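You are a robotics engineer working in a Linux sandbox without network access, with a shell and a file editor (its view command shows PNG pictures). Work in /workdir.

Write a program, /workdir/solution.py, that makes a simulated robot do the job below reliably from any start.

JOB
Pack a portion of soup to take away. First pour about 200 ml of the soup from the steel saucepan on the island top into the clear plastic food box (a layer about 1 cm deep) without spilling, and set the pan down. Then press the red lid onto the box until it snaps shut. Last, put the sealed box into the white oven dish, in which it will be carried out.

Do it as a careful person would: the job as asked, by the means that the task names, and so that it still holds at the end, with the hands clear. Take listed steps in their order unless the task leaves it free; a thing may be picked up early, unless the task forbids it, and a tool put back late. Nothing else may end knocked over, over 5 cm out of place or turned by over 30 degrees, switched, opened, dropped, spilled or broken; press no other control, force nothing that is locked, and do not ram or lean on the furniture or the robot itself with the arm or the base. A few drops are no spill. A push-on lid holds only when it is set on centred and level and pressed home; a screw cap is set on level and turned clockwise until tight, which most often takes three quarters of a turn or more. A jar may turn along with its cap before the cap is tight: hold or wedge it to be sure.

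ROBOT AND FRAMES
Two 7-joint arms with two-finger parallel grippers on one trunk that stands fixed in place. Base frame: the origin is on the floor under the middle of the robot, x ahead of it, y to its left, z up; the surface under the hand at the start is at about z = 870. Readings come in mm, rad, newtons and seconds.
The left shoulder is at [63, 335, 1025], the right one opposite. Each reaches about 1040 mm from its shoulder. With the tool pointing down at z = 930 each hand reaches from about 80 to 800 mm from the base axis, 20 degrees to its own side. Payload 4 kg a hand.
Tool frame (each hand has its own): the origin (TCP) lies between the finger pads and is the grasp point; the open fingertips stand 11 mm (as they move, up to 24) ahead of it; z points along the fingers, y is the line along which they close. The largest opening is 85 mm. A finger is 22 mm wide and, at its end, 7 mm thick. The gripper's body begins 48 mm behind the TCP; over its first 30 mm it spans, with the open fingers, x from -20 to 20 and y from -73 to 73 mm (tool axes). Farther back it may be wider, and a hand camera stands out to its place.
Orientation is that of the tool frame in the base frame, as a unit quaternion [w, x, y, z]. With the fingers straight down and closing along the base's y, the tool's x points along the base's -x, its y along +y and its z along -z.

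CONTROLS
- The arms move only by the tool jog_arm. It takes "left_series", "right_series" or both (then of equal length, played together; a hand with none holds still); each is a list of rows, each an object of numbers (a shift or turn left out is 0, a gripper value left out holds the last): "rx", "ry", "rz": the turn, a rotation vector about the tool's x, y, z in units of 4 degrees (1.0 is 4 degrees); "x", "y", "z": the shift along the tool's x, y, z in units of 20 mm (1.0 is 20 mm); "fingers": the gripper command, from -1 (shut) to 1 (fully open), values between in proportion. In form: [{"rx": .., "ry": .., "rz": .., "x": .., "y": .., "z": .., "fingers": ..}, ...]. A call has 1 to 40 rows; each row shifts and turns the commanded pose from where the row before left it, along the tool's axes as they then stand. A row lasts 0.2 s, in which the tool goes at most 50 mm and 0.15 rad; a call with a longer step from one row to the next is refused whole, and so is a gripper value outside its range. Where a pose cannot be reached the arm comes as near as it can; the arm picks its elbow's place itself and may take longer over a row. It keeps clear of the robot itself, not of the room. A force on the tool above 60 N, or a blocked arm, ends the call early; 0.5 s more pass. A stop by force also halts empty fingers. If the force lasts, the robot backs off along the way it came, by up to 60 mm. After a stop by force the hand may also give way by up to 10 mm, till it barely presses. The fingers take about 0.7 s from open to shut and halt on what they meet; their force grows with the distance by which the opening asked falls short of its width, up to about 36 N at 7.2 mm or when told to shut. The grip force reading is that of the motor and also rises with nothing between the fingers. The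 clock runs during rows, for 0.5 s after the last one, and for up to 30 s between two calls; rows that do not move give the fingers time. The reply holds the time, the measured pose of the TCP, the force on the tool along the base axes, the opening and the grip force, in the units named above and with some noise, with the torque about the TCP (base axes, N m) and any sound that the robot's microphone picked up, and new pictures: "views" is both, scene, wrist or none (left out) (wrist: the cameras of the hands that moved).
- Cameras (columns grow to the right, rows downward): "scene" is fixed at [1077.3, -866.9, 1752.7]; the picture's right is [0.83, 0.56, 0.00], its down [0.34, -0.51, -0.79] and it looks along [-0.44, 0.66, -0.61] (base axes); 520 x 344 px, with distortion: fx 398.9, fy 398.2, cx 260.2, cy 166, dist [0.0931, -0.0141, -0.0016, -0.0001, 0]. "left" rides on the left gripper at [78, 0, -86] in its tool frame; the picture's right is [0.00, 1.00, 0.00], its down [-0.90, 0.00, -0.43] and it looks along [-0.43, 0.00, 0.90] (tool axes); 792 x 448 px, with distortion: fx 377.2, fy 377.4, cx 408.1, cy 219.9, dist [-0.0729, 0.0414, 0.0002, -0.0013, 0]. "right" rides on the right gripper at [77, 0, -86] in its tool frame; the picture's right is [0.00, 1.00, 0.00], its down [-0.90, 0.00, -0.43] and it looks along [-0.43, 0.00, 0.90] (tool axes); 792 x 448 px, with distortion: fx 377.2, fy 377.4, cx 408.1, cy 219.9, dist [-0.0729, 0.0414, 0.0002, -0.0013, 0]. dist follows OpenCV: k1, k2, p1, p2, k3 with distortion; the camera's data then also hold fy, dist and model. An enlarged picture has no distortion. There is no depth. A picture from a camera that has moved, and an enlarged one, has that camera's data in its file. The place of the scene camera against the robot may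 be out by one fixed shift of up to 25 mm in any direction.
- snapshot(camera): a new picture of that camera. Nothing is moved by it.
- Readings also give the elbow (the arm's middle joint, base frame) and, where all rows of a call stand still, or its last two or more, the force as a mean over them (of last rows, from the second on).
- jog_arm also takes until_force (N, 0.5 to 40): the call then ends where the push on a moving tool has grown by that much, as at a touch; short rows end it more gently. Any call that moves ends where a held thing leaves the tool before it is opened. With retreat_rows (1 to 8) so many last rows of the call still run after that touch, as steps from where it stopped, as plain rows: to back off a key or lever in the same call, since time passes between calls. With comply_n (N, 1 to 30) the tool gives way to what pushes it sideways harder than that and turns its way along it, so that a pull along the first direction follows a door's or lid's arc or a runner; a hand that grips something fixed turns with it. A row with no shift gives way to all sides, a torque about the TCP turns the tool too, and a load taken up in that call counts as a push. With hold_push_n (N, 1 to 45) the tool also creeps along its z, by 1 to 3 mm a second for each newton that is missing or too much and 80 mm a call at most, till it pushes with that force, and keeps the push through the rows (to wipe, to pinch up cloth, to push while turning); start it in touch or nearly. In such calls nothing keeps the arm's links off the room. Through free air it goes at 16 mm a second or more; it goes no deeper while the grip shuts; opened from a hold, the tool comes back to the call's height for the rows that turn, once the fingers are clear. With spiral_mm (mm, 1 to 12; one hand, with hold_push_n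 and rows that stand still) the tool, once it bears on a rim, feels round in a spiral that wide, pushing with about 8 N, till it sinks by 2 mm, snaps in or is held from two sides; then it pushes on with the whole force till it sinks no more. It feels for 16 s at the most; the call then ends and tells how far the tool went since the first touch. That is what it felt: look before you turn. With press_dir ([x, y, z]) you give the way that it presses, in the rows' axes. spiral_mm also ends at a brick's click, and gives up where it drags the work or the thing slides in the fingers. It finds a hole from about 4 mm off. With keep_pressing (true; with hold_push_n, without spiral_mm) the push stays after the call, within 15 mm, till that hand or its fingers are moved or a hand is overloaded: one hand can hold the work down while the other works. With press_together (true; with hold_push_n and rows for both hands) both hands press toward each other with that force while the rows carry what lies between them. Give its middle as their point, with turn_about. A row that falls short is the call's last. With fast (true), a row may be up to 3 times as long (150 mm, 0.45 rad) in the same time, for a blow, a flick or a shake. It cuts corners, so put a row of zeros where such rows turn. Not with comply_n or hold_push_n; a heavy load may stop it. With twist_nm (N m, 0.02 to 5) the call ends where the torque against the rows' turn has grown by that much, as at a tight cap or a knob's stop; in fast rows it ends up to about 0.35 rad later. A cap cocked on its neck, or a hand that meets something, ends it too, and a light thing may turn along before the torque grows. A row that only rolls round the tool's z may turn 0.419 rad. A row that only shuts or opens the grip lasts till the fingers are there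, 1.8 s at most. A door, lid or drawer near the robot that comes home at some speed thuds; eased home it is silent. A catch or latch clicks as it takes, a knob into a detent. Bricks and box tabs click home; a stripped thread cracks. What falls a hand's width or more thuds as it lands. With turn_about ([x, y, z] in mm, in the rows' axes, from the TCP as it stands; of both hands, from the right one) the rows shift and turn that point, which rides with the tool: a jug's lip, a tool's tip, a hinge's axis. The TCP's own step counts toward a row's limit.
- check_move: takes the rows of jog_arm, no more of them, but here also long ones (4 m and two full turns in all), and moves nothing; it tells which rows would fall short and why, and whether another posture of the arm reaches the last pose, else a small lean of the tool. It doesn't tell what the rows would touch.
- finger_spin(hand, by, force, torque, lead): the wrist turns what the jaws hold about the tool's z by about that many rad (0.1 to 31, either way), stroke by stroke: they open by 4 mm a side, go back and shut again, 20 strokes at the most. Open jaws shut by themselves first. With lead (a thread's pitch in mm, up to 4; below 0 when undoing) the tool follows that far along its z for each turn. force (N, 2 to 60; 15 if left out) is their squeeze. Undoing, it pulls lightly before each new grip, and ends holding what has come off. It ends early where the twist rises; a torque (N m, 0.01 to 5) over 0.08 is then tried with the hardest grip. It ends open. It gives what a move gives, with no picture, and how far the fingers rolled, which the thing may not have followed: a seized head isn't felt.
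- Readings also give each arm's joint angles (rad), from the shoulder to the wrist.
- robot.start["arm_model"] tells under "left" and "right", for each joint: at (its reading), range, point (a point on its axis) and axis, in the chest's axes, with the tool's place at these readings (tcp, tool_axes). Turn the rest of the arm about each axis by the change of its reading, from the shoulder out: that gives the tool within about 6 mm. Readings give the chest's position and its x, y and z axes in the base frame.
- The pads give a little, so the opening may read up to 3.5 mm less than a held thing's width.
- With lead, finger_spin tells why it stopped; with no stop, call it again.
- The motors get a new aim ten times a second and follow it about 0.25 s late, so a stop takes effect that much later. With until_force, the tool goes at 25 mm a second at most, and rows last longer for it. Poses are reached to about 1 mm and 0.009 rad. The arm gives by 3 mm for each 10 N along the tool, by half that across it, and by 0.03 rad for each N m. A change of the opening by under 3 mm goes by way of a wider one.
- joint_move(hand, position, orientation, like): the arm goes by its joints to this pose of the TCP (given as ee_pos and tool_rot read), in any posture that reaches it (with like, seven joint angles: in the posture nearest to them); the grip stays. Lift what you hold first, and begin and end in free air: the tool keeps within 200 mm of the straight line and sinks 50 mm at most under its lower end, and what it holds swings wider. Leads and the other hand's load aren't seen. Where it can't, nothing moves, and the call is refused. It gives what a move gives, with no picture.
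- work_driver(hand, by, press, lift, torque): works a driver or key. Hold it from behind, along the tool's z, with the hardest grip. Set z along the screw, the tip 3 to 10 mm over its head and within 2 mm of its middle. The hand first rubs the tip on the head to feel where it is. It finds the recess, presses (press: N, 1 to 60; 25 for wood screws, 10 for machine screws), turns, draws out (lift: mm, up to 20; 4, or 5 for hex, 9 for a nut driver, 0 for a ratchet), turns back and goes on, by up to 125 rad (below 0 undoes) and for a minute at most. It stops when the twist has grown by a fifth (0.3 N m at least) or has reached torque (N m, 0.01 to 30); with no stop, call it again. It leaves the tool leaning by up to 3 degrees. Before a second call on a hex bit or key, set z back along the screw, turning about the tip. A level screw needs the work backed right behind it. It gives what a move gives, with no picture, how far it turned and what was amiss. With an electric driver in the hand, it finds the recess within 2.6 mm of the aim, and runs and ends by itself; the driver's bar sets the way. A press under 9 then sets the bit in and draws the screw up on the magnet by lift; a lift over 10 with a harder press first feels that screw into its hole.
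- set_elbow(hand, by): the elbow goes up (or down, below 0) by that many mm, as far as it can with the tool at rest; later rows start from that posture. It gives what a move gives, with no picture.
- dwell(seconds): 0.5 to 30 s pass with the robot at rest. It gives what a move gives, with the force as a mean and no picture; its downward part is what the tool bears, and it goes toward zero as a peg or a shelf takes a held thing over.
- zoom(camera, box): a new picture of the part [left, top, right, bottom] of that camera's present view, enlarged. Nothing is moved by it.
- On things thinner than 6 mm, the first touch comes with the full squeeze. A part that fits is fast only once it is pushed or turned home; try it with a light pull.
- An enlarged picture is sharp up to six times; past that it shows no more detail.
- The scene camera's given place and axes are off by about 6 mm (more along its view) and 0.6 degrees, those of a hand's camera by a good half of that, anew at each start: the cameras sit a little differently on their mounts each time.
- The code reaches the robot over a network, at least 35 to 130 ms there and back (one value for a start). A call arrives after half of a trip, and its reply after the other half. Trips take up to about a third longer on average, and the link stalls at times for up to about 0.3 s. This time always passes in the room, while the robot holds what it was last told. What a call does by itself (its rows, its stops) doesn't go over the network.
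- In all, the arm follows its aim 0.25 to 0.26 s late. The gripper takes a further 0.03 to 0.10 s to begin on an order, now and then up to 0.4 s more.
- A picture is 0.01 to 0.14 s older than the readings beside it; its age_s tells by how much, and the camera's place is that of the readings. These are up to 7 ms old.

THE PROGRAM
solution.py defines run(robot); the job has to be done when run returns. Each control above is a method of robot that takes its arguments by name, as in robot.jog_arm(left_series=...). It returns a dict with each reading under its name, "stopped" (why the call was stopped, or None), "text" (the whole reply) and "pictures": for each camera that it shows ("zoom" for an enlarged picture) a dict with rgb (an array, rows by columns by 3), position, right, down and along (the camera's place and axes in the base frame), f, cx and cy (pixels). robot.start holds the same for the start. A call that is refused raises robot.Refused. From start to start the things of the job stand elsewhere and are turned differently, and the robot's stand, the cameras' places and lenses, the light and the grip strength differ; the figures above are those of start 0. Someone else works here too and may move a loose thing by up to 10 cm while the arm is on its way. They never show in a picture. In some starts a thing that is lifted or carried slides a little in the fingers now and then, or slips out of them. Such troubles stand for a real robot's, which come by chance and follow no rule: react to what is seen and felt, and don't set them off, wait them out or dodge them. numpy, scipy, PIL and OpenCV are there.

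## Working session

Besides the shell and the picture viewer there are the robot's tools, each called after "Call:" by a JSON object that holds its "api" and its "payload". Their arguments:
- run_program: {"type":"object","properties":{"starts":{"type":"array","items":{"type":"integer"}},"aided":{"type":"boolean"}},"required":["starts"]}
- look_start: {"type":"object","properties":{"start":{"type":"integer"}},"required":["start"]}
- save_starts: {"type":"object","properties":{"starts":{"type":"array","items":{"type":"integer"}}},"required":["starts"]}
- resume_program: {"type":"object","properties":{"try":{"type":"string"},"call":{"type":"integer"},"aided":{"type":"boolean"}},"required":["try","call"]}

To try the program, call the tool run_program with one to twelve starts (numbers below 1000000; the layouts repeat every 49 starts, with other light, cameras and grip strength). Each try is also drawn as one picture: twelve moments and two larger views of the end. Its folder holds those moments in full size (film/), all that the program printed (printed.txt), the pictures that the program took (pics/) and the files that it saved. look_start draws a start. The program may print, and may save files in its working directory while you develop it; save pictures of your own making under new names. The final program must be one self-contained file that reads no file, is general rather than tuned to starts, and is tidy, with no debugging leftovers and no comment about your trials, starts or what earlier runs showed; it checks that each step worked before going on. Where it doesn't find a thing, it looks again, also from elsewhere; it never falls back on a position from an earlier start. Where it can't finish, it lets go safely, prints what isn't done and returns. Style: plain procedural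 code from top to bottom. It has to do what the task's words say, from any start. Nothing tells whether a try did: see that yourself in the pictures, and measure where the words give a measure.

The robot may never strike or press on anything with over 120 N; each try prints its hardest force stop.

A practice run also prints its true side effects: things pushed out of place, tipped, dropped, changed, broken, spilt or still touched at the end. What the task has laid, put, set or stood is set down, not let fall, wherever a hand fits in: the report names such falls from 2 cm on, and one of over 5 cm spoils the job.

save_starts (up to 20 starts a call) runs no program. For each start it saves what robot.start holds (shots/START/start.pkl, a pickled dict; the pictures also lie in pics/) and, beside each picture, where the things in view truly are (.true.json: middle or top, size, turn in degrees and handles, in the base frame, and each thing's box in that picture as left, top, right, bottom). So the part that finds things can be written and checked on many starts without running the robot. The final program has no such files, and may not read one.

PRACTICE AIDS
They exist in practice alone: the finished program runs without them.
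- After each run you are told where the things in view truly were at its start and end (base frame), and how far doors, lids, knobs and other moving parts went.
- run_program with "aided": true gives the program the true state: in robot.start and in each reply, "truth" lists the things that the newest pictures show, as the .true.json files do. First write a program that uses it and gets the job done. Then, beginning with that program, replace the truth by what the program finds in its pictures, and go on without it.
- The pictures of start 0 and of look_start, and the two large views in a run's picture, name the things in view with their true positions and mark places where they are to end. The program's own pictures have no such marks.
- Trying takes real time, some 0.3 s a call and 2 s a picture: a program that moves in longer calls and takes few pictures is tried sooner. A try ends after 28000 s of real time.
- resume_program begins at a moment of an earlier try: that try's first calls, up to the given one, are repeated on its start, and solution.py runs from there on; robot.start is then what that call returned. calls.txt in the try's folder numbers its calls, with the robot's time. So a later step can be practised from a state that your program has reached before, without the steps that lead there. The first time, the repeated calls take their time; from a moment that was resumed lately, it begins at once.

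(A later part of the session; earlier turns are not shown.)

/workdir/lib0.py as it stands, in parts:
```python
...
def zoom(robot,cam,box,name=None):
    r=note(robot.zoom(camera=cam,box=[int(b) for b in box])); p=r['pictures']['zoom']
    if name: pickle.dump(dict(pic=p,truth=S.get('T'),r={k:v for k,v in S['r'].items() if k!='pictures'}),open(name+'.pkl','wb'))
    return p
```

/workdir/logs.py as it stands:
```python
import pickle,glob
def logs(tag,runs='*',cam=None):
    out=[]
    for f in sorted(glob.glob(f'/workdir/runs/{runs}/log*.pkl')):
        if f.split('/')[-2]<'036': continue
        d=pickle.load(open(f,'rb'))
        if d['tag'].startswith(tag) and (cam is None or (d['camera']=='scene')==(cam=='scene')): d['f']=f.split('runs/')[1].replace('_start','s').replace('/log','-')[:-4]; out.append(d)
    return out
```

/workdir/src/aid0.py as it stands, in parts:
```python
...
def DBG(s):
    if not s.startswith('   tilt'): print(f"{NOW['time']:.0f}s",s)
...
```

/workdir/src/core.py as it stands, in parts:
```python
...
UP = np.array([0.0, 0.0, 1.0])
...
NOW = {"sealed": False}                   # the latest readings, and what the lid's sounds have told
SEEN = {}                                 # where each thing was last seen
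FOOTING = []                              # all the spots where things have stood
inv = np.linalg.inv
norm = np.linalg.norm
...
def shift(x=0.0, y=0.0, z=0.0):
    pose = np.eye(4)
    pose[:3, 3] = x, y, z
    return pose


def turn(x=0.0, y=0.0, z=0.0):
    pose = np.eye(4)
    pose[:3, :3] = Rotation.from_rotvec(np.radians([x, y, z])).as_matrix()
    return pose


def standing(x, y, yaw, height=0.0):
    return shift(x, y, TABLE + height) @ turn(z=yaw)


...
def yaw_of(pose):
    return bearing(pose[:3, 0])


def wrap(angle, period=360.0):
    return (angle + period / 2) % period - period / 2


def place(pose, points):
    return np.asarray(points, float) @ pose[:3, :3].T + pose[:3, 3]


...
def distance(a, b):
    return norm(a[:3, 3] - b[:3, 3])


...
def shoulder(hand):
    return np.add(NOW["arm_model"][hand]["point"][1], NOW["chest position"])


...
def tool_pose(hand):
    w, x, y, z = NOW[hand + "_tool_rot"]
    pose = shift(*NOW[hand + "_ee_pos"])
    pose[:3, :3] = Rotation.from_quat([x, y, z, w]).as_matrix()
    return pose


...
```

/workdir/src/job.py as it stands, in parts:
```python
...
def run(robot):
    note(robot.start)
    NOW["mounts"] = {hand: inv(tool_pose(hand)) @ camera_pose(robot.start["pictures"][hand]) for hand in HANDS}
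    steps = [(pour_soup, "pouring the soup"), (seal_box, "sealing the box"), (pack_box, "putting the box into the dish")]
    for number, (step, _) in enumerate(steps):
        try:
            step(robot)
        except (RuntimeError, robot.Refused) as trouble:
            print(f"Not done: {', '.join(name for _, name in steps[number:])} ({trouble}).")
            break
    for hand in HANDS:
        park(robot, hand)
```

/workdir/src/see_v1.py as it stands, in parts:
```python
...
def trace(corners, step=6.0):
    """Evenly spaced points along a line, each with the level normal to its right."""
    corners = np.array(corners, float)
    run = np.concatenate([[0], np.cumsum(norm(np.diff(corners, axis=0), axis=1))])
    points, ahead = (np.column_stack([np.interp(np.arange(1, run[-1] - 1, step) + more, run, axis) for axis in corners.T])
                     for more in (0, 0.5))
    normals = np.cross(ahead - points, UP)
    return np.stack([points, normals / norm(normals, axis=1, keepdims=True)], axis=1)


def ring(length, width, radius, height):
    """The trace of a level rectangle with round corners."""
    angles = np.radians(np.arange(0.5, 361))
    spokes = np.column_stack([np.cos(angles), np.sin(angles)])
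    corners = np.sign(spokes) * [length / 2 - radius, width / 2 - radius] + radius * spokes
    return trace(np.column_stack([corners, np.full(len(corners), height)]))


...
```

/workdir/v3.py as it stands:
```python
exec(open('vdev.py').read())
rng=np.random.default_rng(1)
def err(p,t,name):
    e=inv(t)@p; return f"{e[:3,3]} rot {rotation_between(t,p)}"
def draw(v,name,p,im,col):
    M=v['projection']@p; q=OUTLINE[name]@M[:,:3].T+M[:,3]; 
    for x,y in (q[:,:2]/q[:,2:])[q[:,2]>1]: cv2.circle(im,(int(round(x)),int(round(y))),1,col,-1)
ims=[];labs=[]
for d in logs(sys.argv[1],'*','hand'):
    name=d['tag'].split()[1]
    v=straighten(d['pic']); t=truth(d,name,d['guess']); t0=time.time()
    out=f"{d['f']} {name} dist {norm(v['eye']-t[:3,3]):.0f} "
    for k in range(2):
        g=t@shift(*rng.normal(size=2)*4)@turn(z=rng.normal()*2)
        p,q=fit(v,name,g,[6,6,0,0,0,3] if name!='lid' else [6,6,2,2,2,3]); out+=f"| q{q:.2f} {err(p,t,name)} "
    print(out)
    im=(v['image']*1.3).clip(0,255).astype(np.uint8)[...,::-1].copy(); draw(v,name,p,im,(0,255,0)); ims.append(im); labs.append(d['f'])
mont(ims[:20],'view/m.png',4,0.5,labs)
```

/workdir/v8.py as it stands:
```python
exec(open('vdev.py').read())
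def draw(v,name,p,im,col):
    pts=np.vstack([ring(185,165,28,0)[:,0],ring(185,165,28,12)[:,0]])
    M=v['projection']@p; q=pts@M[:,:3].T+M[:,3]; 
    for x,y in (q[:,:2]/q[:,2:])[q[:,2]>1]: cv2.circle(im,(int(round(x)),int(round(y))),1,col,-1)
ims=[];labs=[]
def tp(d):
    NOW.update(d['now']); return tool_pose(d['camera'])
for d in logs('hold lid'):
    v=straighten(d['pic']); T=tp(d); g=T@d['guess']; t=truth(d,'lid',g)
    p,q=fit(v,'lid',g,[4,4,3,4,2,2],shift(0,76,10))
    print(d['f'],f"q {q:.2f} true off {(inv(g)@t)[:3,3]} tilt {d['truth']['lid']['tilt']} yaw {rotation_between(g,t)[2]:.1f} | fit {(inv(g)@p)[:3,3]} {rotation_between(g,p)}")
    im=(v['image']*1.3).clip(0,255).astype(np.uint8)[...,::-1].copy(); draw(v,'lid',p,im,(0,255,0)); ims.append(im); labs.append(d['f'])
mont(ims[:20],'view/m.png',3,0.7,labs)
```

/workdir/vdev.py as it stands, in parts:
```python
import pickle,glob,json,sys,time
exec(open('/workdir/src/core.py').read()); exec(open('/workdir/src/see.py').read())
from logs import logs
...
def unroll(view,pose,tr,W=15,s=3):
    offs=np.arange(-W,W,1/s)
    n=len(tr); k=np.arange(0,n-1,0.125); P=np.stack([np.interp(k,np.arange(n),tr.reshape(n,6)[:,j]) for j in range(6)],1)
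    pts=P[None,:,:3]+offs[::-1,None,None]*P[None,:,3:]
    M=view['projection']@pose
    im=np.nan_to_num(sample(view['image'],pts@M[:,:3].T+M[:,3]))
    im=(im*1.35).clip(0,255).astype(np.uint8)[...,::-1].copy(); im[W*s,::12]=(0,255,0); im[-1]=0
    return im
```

```bash
cd /workdir && cp src/job.py src/job_v2.py && cat > src/see.py <<'EOF'


# ---------------------------------------------------------------- the things

def trace(corners, step=6.0):
    """Evenly spaced points along a line, each with the level normal to its right."""
    corners = np.array(corners, float)
    run = np.concatenate([[0], np.cumsum(norm(np.diff(corners, axis=0), axis=1))])
    marks = np.arange(1, run[-1] - 1, step)
    points, ahead = (np.column_stack([np.interp(marks + more, run, axis) for axis in corners.T]) for more in (0, 0.5))
    normals = np.cross(ahead - points, UP)
    return np.stack([points, normals / norm(normals, axis=1, keepdims=True)], axis=1)


def ring(length, width, radius, height):
    """The trace of a level rectangle with round corners."""
    angles = np.radians(np.arange(0.5, 361))
    spokes = np.column_stack([np.cos(angles), np.sin(angles)])
    corners = np.sign(spokes) * [length / 2 - radius, width / 2 - radius] + radius * spokes
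    return trace(np.column_stack([corners, np.full(len(corners), height)]))


PAN_RADIUS, PAN_HEIGHT = 89.0, 97.0
BOX_SIZE = (177.0, 157.0, 61.0)
LID_SIZE = (185.0, 165.0)
LID_PANEL = 13.2                          # the lid's flat top, inside its ridge
LID_SEAT = 52.0                           # the lid's underside over the box's, once it is on
DISH_FLOOR = 5.0
RIM = {"pan": ring(174, 174, 87, 96), "box": ring(170, 150, 23, 61),
       "lid": ring(*LID_SIZE, 28, 10), "dish": ring(292, 216, 31, 60)}
EDGES = {"pan": np.vstack([trace([[-185 + 65 * side, 10 * side, 84], [-185 - 65 * side, 10 * side, 84]], 4)
                           for side in (1, -1)]),
         "box": ring(154, 134, 17, 2),
         "lid": np.zeros((0, 2, 3)),
         "dish": np.vstack([trace(np.array([[150, -64, 58], [175, -44, 58], [175, 44, 58], [150, 64, 58]]) * [side, side, 1])
                            for side in (1, -1)])}
OUTLINE = {name: np.vstack([RIM[name], EDGES[name]])[:, 0] for name in RIM}
LEAST_MATCH = {"pan": 1.05, "box": 1.0, "lid": 1.35, "dish": 0.85}
LEAST_FIT = {"pan": 0.22, "box": 0.15, "lid": 0.45}


# ---------------------------------------------------------------- seeing

def camera_pose(picture):
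    pose = shift(*picture["position"])
    pose[:3, :3] = np.column_stack([picture["right"], picture["down"], picture["along"]])
    return pose


def lens_of(picture):
    return np.array([[picture["f"], 0, picture["cx"]], [0, picture.get("fy", picture["f"]), picture["cy"]], [0, 0, 1]])


def straighten(picture):
    """A view: the picture without distortion, and the matrix that projects the base frame into it."""
    image, lens = np.float32(picture["rgb"]), lens_of(picture)
    if picture.get("dist") is not None:
        maps = cv2.initUndistortRectifyMap(lens, np.array(picture["dist"]), None, lens, image.shape[1::-1], cv2.CV_32FC1)
        image = cv2.remap(image, *maps, cv2.INTER_CUBIC, borderMode=cv2.BORDER_REPLICATE)
    return {"image": image.clip(0, 255), "projection": lens @ inv(camera_pose(picture))[:3],
            "eye": np.array(picture["position"]), "focal": picture["f"]}


def look(robot, camera, thing=None):
    """A new view from a camera, enlarged around the thing if that is far from the hand."""
    if thing is not None and distance(tool_pose(camera), thing) > 300:
        first = robot.start["pictures"][camera]
        spot = place(inv(tool_pose(camera) @ MOUNTS[camera]) @ thing, [0, 0, 30])
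        corners = (spot + [[-260, -190, 0], [260, 190, 0]]) @ lens_of(first).T / spot[2]
        box = corners[:, :2].clip(0, first["rgb"].shape[1::-1]).astype(int).ravel().tolist()
        return straighten(robot.zoom(camera=camera, box=box)["pictures"]["zoom"])
    return straighten(robot.snapshot(camera=camera)["pictures"][camera])


def sample(view, image, poses, points):
    """The image's values at the points of a thing, for each of its poses; NaN where they lie outside the image."""
    matrices = view["projection"] @ poses
    projected = points @ matrices[:, :, :3].transpose(0, 2, 1) + matrices[:, None, :, 3]
    depth = np.maximum(projected[..., 2], 1e-3)
    columns, rows = (np.float32(projected[..., k] / depth).clip(-9, 9999) for k in (0, 1))
    return cv2.remap(image, columns, rows, cv2.INTER_LINEAR, borderValue=(np.nan,) * 4)


def layers(view, pose):
    """The logarithms of red, green and blue, and the redness, smoothed over about 1 mm at the pose's distance."""
    image = cv2.GaussianBlur(view["image"], (0, 0), max(0.6, view["focal"] / norm(pose[:3, 3] - view["eye"])))
    red, green = image[..., 0], image[..., 1]
    return np.dstack([np.log(image + 8), (red - green) / (red + green + 10)])


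def lid_silhouette(eye):
    """The lid's outline as seen from a point: the foot of the skirt in front, the round shoulder behind."""
    points, normals = RIM["lid"].swapaxes(0, 1)
    out, up = ((eye - points) * normals).sum(1, keepdims=True), (eye - points)[:, 2:]
    across = (up * normals - out * UP) / np.hypot(out, up)
    points = points * [1, 1, 0] + (out < 0) * (11 * UP + 6 * (across - normals))
    beside_tabs = (across[:, 2] > -0.1) | (np.abs(points[:, 1]) > 35)
    return np.stack([points, across], axis=1)[beside_tabs]


def probe(view, image, poses, lines):
    """The image's values on the lines, outside and inside of them, and ahead and behind along them."""
    normals, tangents = lines[:, 1], np.cross(UP, lines[:, 1])
    points = np.vstack([lines[:, 0] + 2.5 * way for way in (0, normals, -normals, tangents, -tangents)])
    return sample(view, image, poses, points).reshape(len(poses), 5, len(lines), -1).swapaxes(0, 1)


def evidence(view, image, name, poses):
    """For each pose and each point of a thing's lines, how well the image bears it out (at most 1).

    The lid ends where the red ends. The other things show a bright rim, and edges that aren't those of a black finger.
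    """
    if name == "lid":
        _, outer, inner, _, _ = probe(view, image, poses, lid_silhouette(place(inv(poses.mean(0)), view["eye"])))
        return np.tanh((inner - outer)[..., 3] / 0.25)
    on, outer, inner, _, _ = probe(view, image, poses, RIM[name])
    ridge = sum(np.tanh((on - side)[..., 1:3].mean(-1) / 0.1) for side in (outer, inner))
    _, outer, inner, ahead, behind = probe(view, image, poses, EDGES[name])
    edge = np.tanh((norm((outer - inner)[..., :3], axis=-1) - norm((ahead - behind)[..., :3], axis=-1)) / 0.25)
    return np.hstack([ridge, edge * np.clip(2 + 3 * (inner - outer)[..., 0], 0, 1)]) / 2


def fit(view, name, pose, spread, pivot=np.eye(4)):
    """The pose near the given one that the view bears out best, and how well it does.

    spread tells how far it may be off along and about the thing's axes, taken at the pivot.
    """
    image, free = layers(view, pose), np.diag(spread)[np.array(spread) > 0]

    def varied(values):
        changes, steps = np.tile(np.eye(4), (len(values), 1, 1)), values @ free
        changes[:, :3, 3], changes[:, :3, :3] = steps[:, :3], Rotation.from_rotvec(steps[:, 3:], degrees=True).as_matrix()
        return pose @ pivot @ changes @ inv(pivot)

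    def cost(values):
        return 0.002 * (values ** 2).sum(0) - np.nan_to_num(evidence(view, image, name, varied(values.T))).mean(1)

    first = np.random.default_rng(0).normal(size=(600, len(free))).clip(-4, 4)
    best = differential_evolution(cost, [(-4, 4)] * len(free), init=first[np.argsort(cost(first.T))[:60]], seed=0,
                                  maxiter=40, tol=0.002, polish=False, updating="deferred", vectorized=True)
    found = varied(best.x[None])
    support = evidence(view, image, name, found)[0]
    return found[0], np.nansum(support) / max(np.isfinite(support).sum(), 0.5 * len(support))


def well_coloured(view, image, name, pose):
    """Whether it is red inside the rim, as with the pan and the lid, or not, as with the box and the dish."""
    scale = 0.75 if name == "pan" else 0.9
    redness = sample(view, image, pose[None], RIM[name][:, 0] * [scale, scale, 1])[..., 3]
    return ((redness > 0.2).sum() > 0.5 * np.isfinite(redness).sum()) == (name in ("pan", "lid"))


def candidates(view, name, centre, span):
    """Level poses around a pose and at its height, with how well their rims follow the view's edges, the best first."""
    cell, lines = max(3.0, span / 160), RIM[name]
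    steps = np.arange(-span, span, cell)
    plane = shift(*centre[:3, 3])
    image = layers(view, plane)
    top = sample(view, image, np.array([plane @ shift(y=y) for y in steps]), np.outer(steps, [1, 0, 0]) + lines[0, 0] * UP)
    top, noise = (top[..., 3:], 0.03) if name == "lid" else (top[..., :3], 0.02)
    slope = np.nan_to_num(np.gradient(top, axis=1) + 1j * np.gradient(top, axis=0))
    real, imaginary, power = (cv2.GaussianBlur(np.float32(part.sum(2)), (0, 0), 1.2)
                              for part in ((slope ** 2).real, (slope ** 2).imag, np.abs(slope) ** 2))
    reach = int(norm(lines[:, 0, :2], axis=1).max() / cell) + 2
    yaws, scores = [0] if name == "pan" else range(0, 180, 5), []
    for yaw in yaws:
        points, normals = ((lines[:, k, 0] + 1j * lines[:, k, 1]) * np.exp(1j * np.radians(yaw)) for k in (0, 1))
        kernel = np.zeros((2 * reach + 1,) * 2, complex)
        np.add.at(kernel, tuple(np.rint(part / cell + reach).astype(int) for part in (points.imag, points.real)), normals ** 2)
        scores.append(sum(cv2.filter2D(part / (power + noise ** 2), -1, np.float32(weights), borderType=cv2.BORDER_CONSTANT)
                          for part, weights in ((real, kernel.real), (imaginary, kernel.imag))) / len(lines))
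    best, turned = np.max(scores, axis=0), np.argmax(scores, axis=0)
    peaks = sorted(np.argwhere((best == cv2.dilate(best, np.ones((5, 5)))) & (best > 0.3)), key=lambda at: -best[tuple(at)])
    found = [(plane @ shift(steps[c], steps[r]) @ turn(z=yaws[turned[r, c]]), best[r, c]) for r, c in peaks[:40]]
    return [(pose, score) for pose, score in found if well_coloured(view, image, name, pose)]


def heights_of(name):
    return (6.0, LID_SEAT + 2) if name == "lid" else (0.0,)


def glimpse(view, name, centre, span):
    """A few places, well apart, where the view may show a thing."""
    places = []
    for pose, _ in candidates(view, name, standing(*centre, 0, heights_of(name)[0]), span):
        if pose[0, 3] > 0 and all(distance(pose, other) > 120 for other in places):
            places.append(pose)
    return places[:5]


def with_handle(view, pan):
    """The pan turned so that its handle lies where the view shows it."""
    poses = fit(view, "pan", pan, [4, 4, 0, 0, 0, 0])[0] @ np.array([turn(z=yaw) for yaw in np.arange(0, 360, 1.5)])
    return poses[np.nansum(evidence(view, layers(view, pan), "pan", poses), axis=1).argmax()]


def pick_out(view, name, near):
    """The pose of a thing that a view from above shows somewhere around a place, or None."""
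    best, top = None, LEAST_MATCH[name]
    for height in heights_of(name):
        for pose, score in candidates(view, name, standing(*near[:2, 3], 0, height), 330)[:3]:
            pose = with_handle(view, pose) if name == "pan" else pose
            pose, quality = fit(view, name, pose, [4, 4, 8, 3, 3, 3] if name == "lid" else [4, 4, 0, 0, 0, 3])
            DBG(f"    cand {name} s {score:.2f} q {quality:.2f} {pose[:3, 3]}")
            if score + quality > top:
                best, top = pose, score + quality
    return best


def measure(robot, camera, name, guess):
    """The pose of a thing that is expected at the guess but may have been moved, or None if it isn't seen."""
    view, starts = look(robot, camera, guess), [guess]
    for pose, _ in candidates(view, name, guess, 250)[:2]:
        twist = 0 if name == "pan" else wrap(yaw_of(pose) - yaw_of(guess), 180)
        if 10 < distance(pose, guess) < 130:
            starts.append(shift(*(pose - guess)[:3, 3]) @ guess @ turn(z=twist))
    spread = [5, 5, 3, 1.5, 1.5, 3] if name == "lid" else [5, 5, 0, 0, 0, 3]
    pose, quality = max((fit(view, name, start, spread) for start in starts), key=lambda found: found[1])
    DBG(f"    measured {name} q {quality:.2f}")
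    return pose if quality > LEAST_FIT[name] else None


def in_hand(robot, camera, hand, name, hold, spread, pivot=np.eye(4)):
    """How a thing lies in a hand, by a new view of it; as before where that doesn't show it."""
    guess = tool_pose(hand) @ hold
    pose, quality = fit(look(robot, camera, guess), name, guess, spread, pivot)
    DBG(f"    held {name} q {quality:.2f}")
    return inv(tool_pose(hand)) @ pose if quality > LEAST_FIT[name] else hold
EOF
python3 - <<'EOF'
s=open('/workdir/src/core.py').read()
s=s.replace('''SEEN = {}  ''','''MOUNTS = {}                               # where each hand's camera sits on its tool
SEEN = {}  ''')
open('/workdir/src/core.py','w').write(s)
s=open('/workdir/vdev.py').read()
s=s.replace("im=np.nan_to_num(sample(view['image'],pts@M[:,:3].T+M[:,3]))","im=np.nan_to_num(np.vstack([sample(view,view['image'],pose[None],p) for p in pts]))")
s+="def DBG(s): pass\n"
open('/workdir/vdev.py','w').write(s)
EOF
sed -i 's/^python3 v8.*//' v8.py; export MALLOC_TRIM_THRESHOLD_=1000000000 MALLOC_MMAP_THRESHOLD_=1000000000 OMP_NUM_THREADS=1 OPENBLAS_NUM_THREADS=1; python3 v8.py; python3 v3.py "measure lid" | cut -c1-80; python3 v3.py "held lid" | cut -c1-80
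```

```text
036s7-053 q 0.74 true off [ 0.2 -1.9  2.5] tilt 2 yaw 0.0 | fit [-5.1 -2.8  4.2] [-2.7 -0.4  2.5]
036s7-054 q 0.75 true off [-0.5 -1.5  2.6] tilt 3 yaw -0.3 | fit [-5.3 -0.8  4.5] [-2.7 -0.6  2.5]
038s0-053 q 0.72 true off [ 0.  -1.6  2.7] tilt 2 yaw 0.2 | fit [ 0.2 -6.   3.7] [-2.9 -0.4  1. ]
038s0-054 q 0.60 true off [-0.1 -1.7  3.1] tilt 3 yaw 0.0 | fit [ -5.7 -11.2   1.9] [-3.7 -0.2  1.9]
038s38-054 q 0.73 true off [-0.8 -1.8 -0.7] tilt 0 yaw -0.3 | fit [-2.7 -4.4  2.3] [-0.9 -0.7  1.8]
038s38-055 q 0.73 true off [-0.5 -1.3 -0.7] tilt 1 yaw 0.1 | fit [-2.3 -4.3  2.6] [-1.  -0.4  1.8]
038s8-043 q 0.70 true off [ 0.4 -2.4 -2.1] tilt 1 yaw 0.1 | fit [-2.8 -8.3 -3.1] [ 0.8 -1.2  1.7]
038s8-044 q 0.70 true off [-0.2 -2.9 -3.3] tilt 2 yaw -0.2 | fit [-3.8 -9.6 -5.8] [ 1.2 -0.6  2.8]
036s2-036 lid dist 296 | q0.82 [1.7 1.1 2.3] rot [ 0.  -1.2  0.1] | q0.82 [1.7 0
036s2-037 lid dist 223 | q0.82 [0.8 1.4 2.3] rot [ 0.6 -0.9  0.2] | q0.82 [0.9 1
036s2-041 lid dist 294 | q0.84 [-0.7  2.5 -1.9] rot [ 1.3  0.1 -0.6] | q0.84 [-0
036s2-042 lid dist 221 | q0.78 [ 1.8  2.3 -3.5] rot [-0.1  1.3 -1. ] | q0.79 [ 1
036s2-045 lid dist 294 | q0.84 [-0.9  2.8 -1.7] rot [ 1.1  0.1 -0.1] | q0.84 [-1
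036s2-046 lid dist 221 | q0.71 [ 2.   1.9 -3.6] rot [0.3 1.3 0.4] | q0.71 [ 2.  
036s2-049 lid dist 293 | q0.84 [-1.4  2.3 -2. ] rot [ 1.5 -0.2  0.2] | q0.84 [-1
036s2-050 lid dist 221 | q0.80 [ 1.1  2.6 -3.1] rot [ 0.3  1.3 -0.6] | q0.80 [ 1
036s2-053 lid dist 294 | q0.84 [-0.6  2.4 -2.5] rot [ 0.8 -0.1 -0.3] | q0.84 [-0
036s2-054 lid dist 221 | q0.80 [ 1.3  2.  -3.6] rot [0.5 0.7 0.3] | q0.80 [ 1.3 
036s2-057 lid dist 293 | q0.85 [-0.9  3.3 -2. ] rot [ 1.1 -0.2  0.4] | q0.85 [-0
036s2-058 lid dist 221 | q0.74 [ 1.8  3.1 -3.5] rot [-0.1  1.3  0.1] | q0.74 [ 1
036s7-041 lid dist 296 | q0.83 [3.  0.4 2.9] rot [-0.1 -0.4  0. ] | q0.83 [3.1 0
036s7-042 lid dist 223 | q0.82 [3.1 0.3 3.9] rot [ 0.6 -0.6  0.4] | q0.82 [3.  0
036s7-048 lid dist 275 | q0.85 [-3.3  0.   3.6] rot [0.5 0.2 0.2] | q0.85 [-2.8 
036s7-051 lid dist 286 | q0.86 [-3.2  1.5  3. ] rot [-0.   0.7  0.6] | q0.86 [-3
036s7-052 lid dist 237 | q0.78 [-4.5  0.5  2.2] rot [-0.4 -0.1  1.2] | q0.78 [-4
038s0-036 lid dist 297 | q0.82 [ 4.9 -2.6  0.2] rot [-0.1  0.6 -0.6] | q0.82 [ 4
038s0-037 lid dist 223 | q0.71 [ 2.4 -1.3  0.4] rot [-0.3 -1.1  0.1] | q0.71 [ 2
038s0-041 lid dist 297 | q0.82 [ 5.4 -2.1  0.3] rot [-0.4  1.  -0.7] | q0.82 [ 5
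038s0-042 lid dist 223 | q0.74 [ 2.7 -1.2  0.2] rot [-0.8 -0.9  0.5] | q0.74 [ 2
038s0-048 lid dist 276 | q0.82 [-3.2  0.4 -0.9] rot [-0.   0.8  0.3] | q0.82 [-3
038s0-051 lid dist 285 | q0.79 [ 2.8 -5.4 -0.3] rot [-0.9 -0.7  1.4] | q0.79 [ 2
038s0-052 lid dist 238 | q0.76 [ 1.8 -3.7  1.4] rot [-0.1 -0.5  1.3] | q0.75 [ 1
038s38-042 lid dist 297 | q0.84 [ 0.3 -2.6  3. ] rot [-0.6  1.2 -0.9] | q0.84 [ 
038s38-043 lid dist 223 | q0.81 [-0.4 -2.2  3.5] rot [-0.9  0.4 -0.3] | q0.81 [-
038s38-049 lid dist 276 | q0.84 [ 0.8 -1.4  2.7] rot [ 0.4  0.1 -0.3] | q0.84 [ 
038s38-052 lid dist 285 | q0.86 [ 0.2 -0.6  2.6] rot [-0.2 -0.9  0.9] | q0.86 [ 
038s38-053 lid dist 238 | q0.76 [-0.3 -0.6  2.7] rot [-0.1 -0.3  0.9] | q0.76 [-
038s8-034 lid dist 296 | q0.82 [-0.4 -1.  -2.1] rot [ 0.2 -0.2 -0.3] | q0.82 [-0
038s8-035 lid dist 224 | q0.82 [ 0.9 -1.  -2.2] rot [ 0.8 -0.1 -0.2] | q0.82 [ 0
038s8-041 lid dist 284 | q0.80 [-0.2 -6.5 -1.6] rot [-0.5  0.3 -0.1] | q0.80 [-0
038s8-042 lid dist 239 | q0.76 [-1.2 -5.4 -1.1] rot [-0.  -0.6  1.1] | q0.75 [-1
036s2-039 lid dist 435 | q0.56 [-3.3  8.1  1.4] rot [0.6 2.  1.4] | q0.56 [-3.8 
036s7-044 lid dist 430 | q0.74 [-0.9 -0.2  0.6] rot [ 2.7  3.7 -0. ] | q0.74 [-1
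038s0-044 lid dist 443 | q0.68 [ 1.1  4.5 -2.6] rot [2.6 3.9 1.4] | q0.68 [ 1.  
038s38-045 lid dist 429 | q0.77 [-3.9 -0.2  1.5] rot [5.7 3.8 0.2] | q0.77 [-3.9
038s8-037 lid dist 429 | q0.80 [-3.9  1.3  0.3] rot [ 4.2  4.3 -0.1] | q0.80 [-3
```

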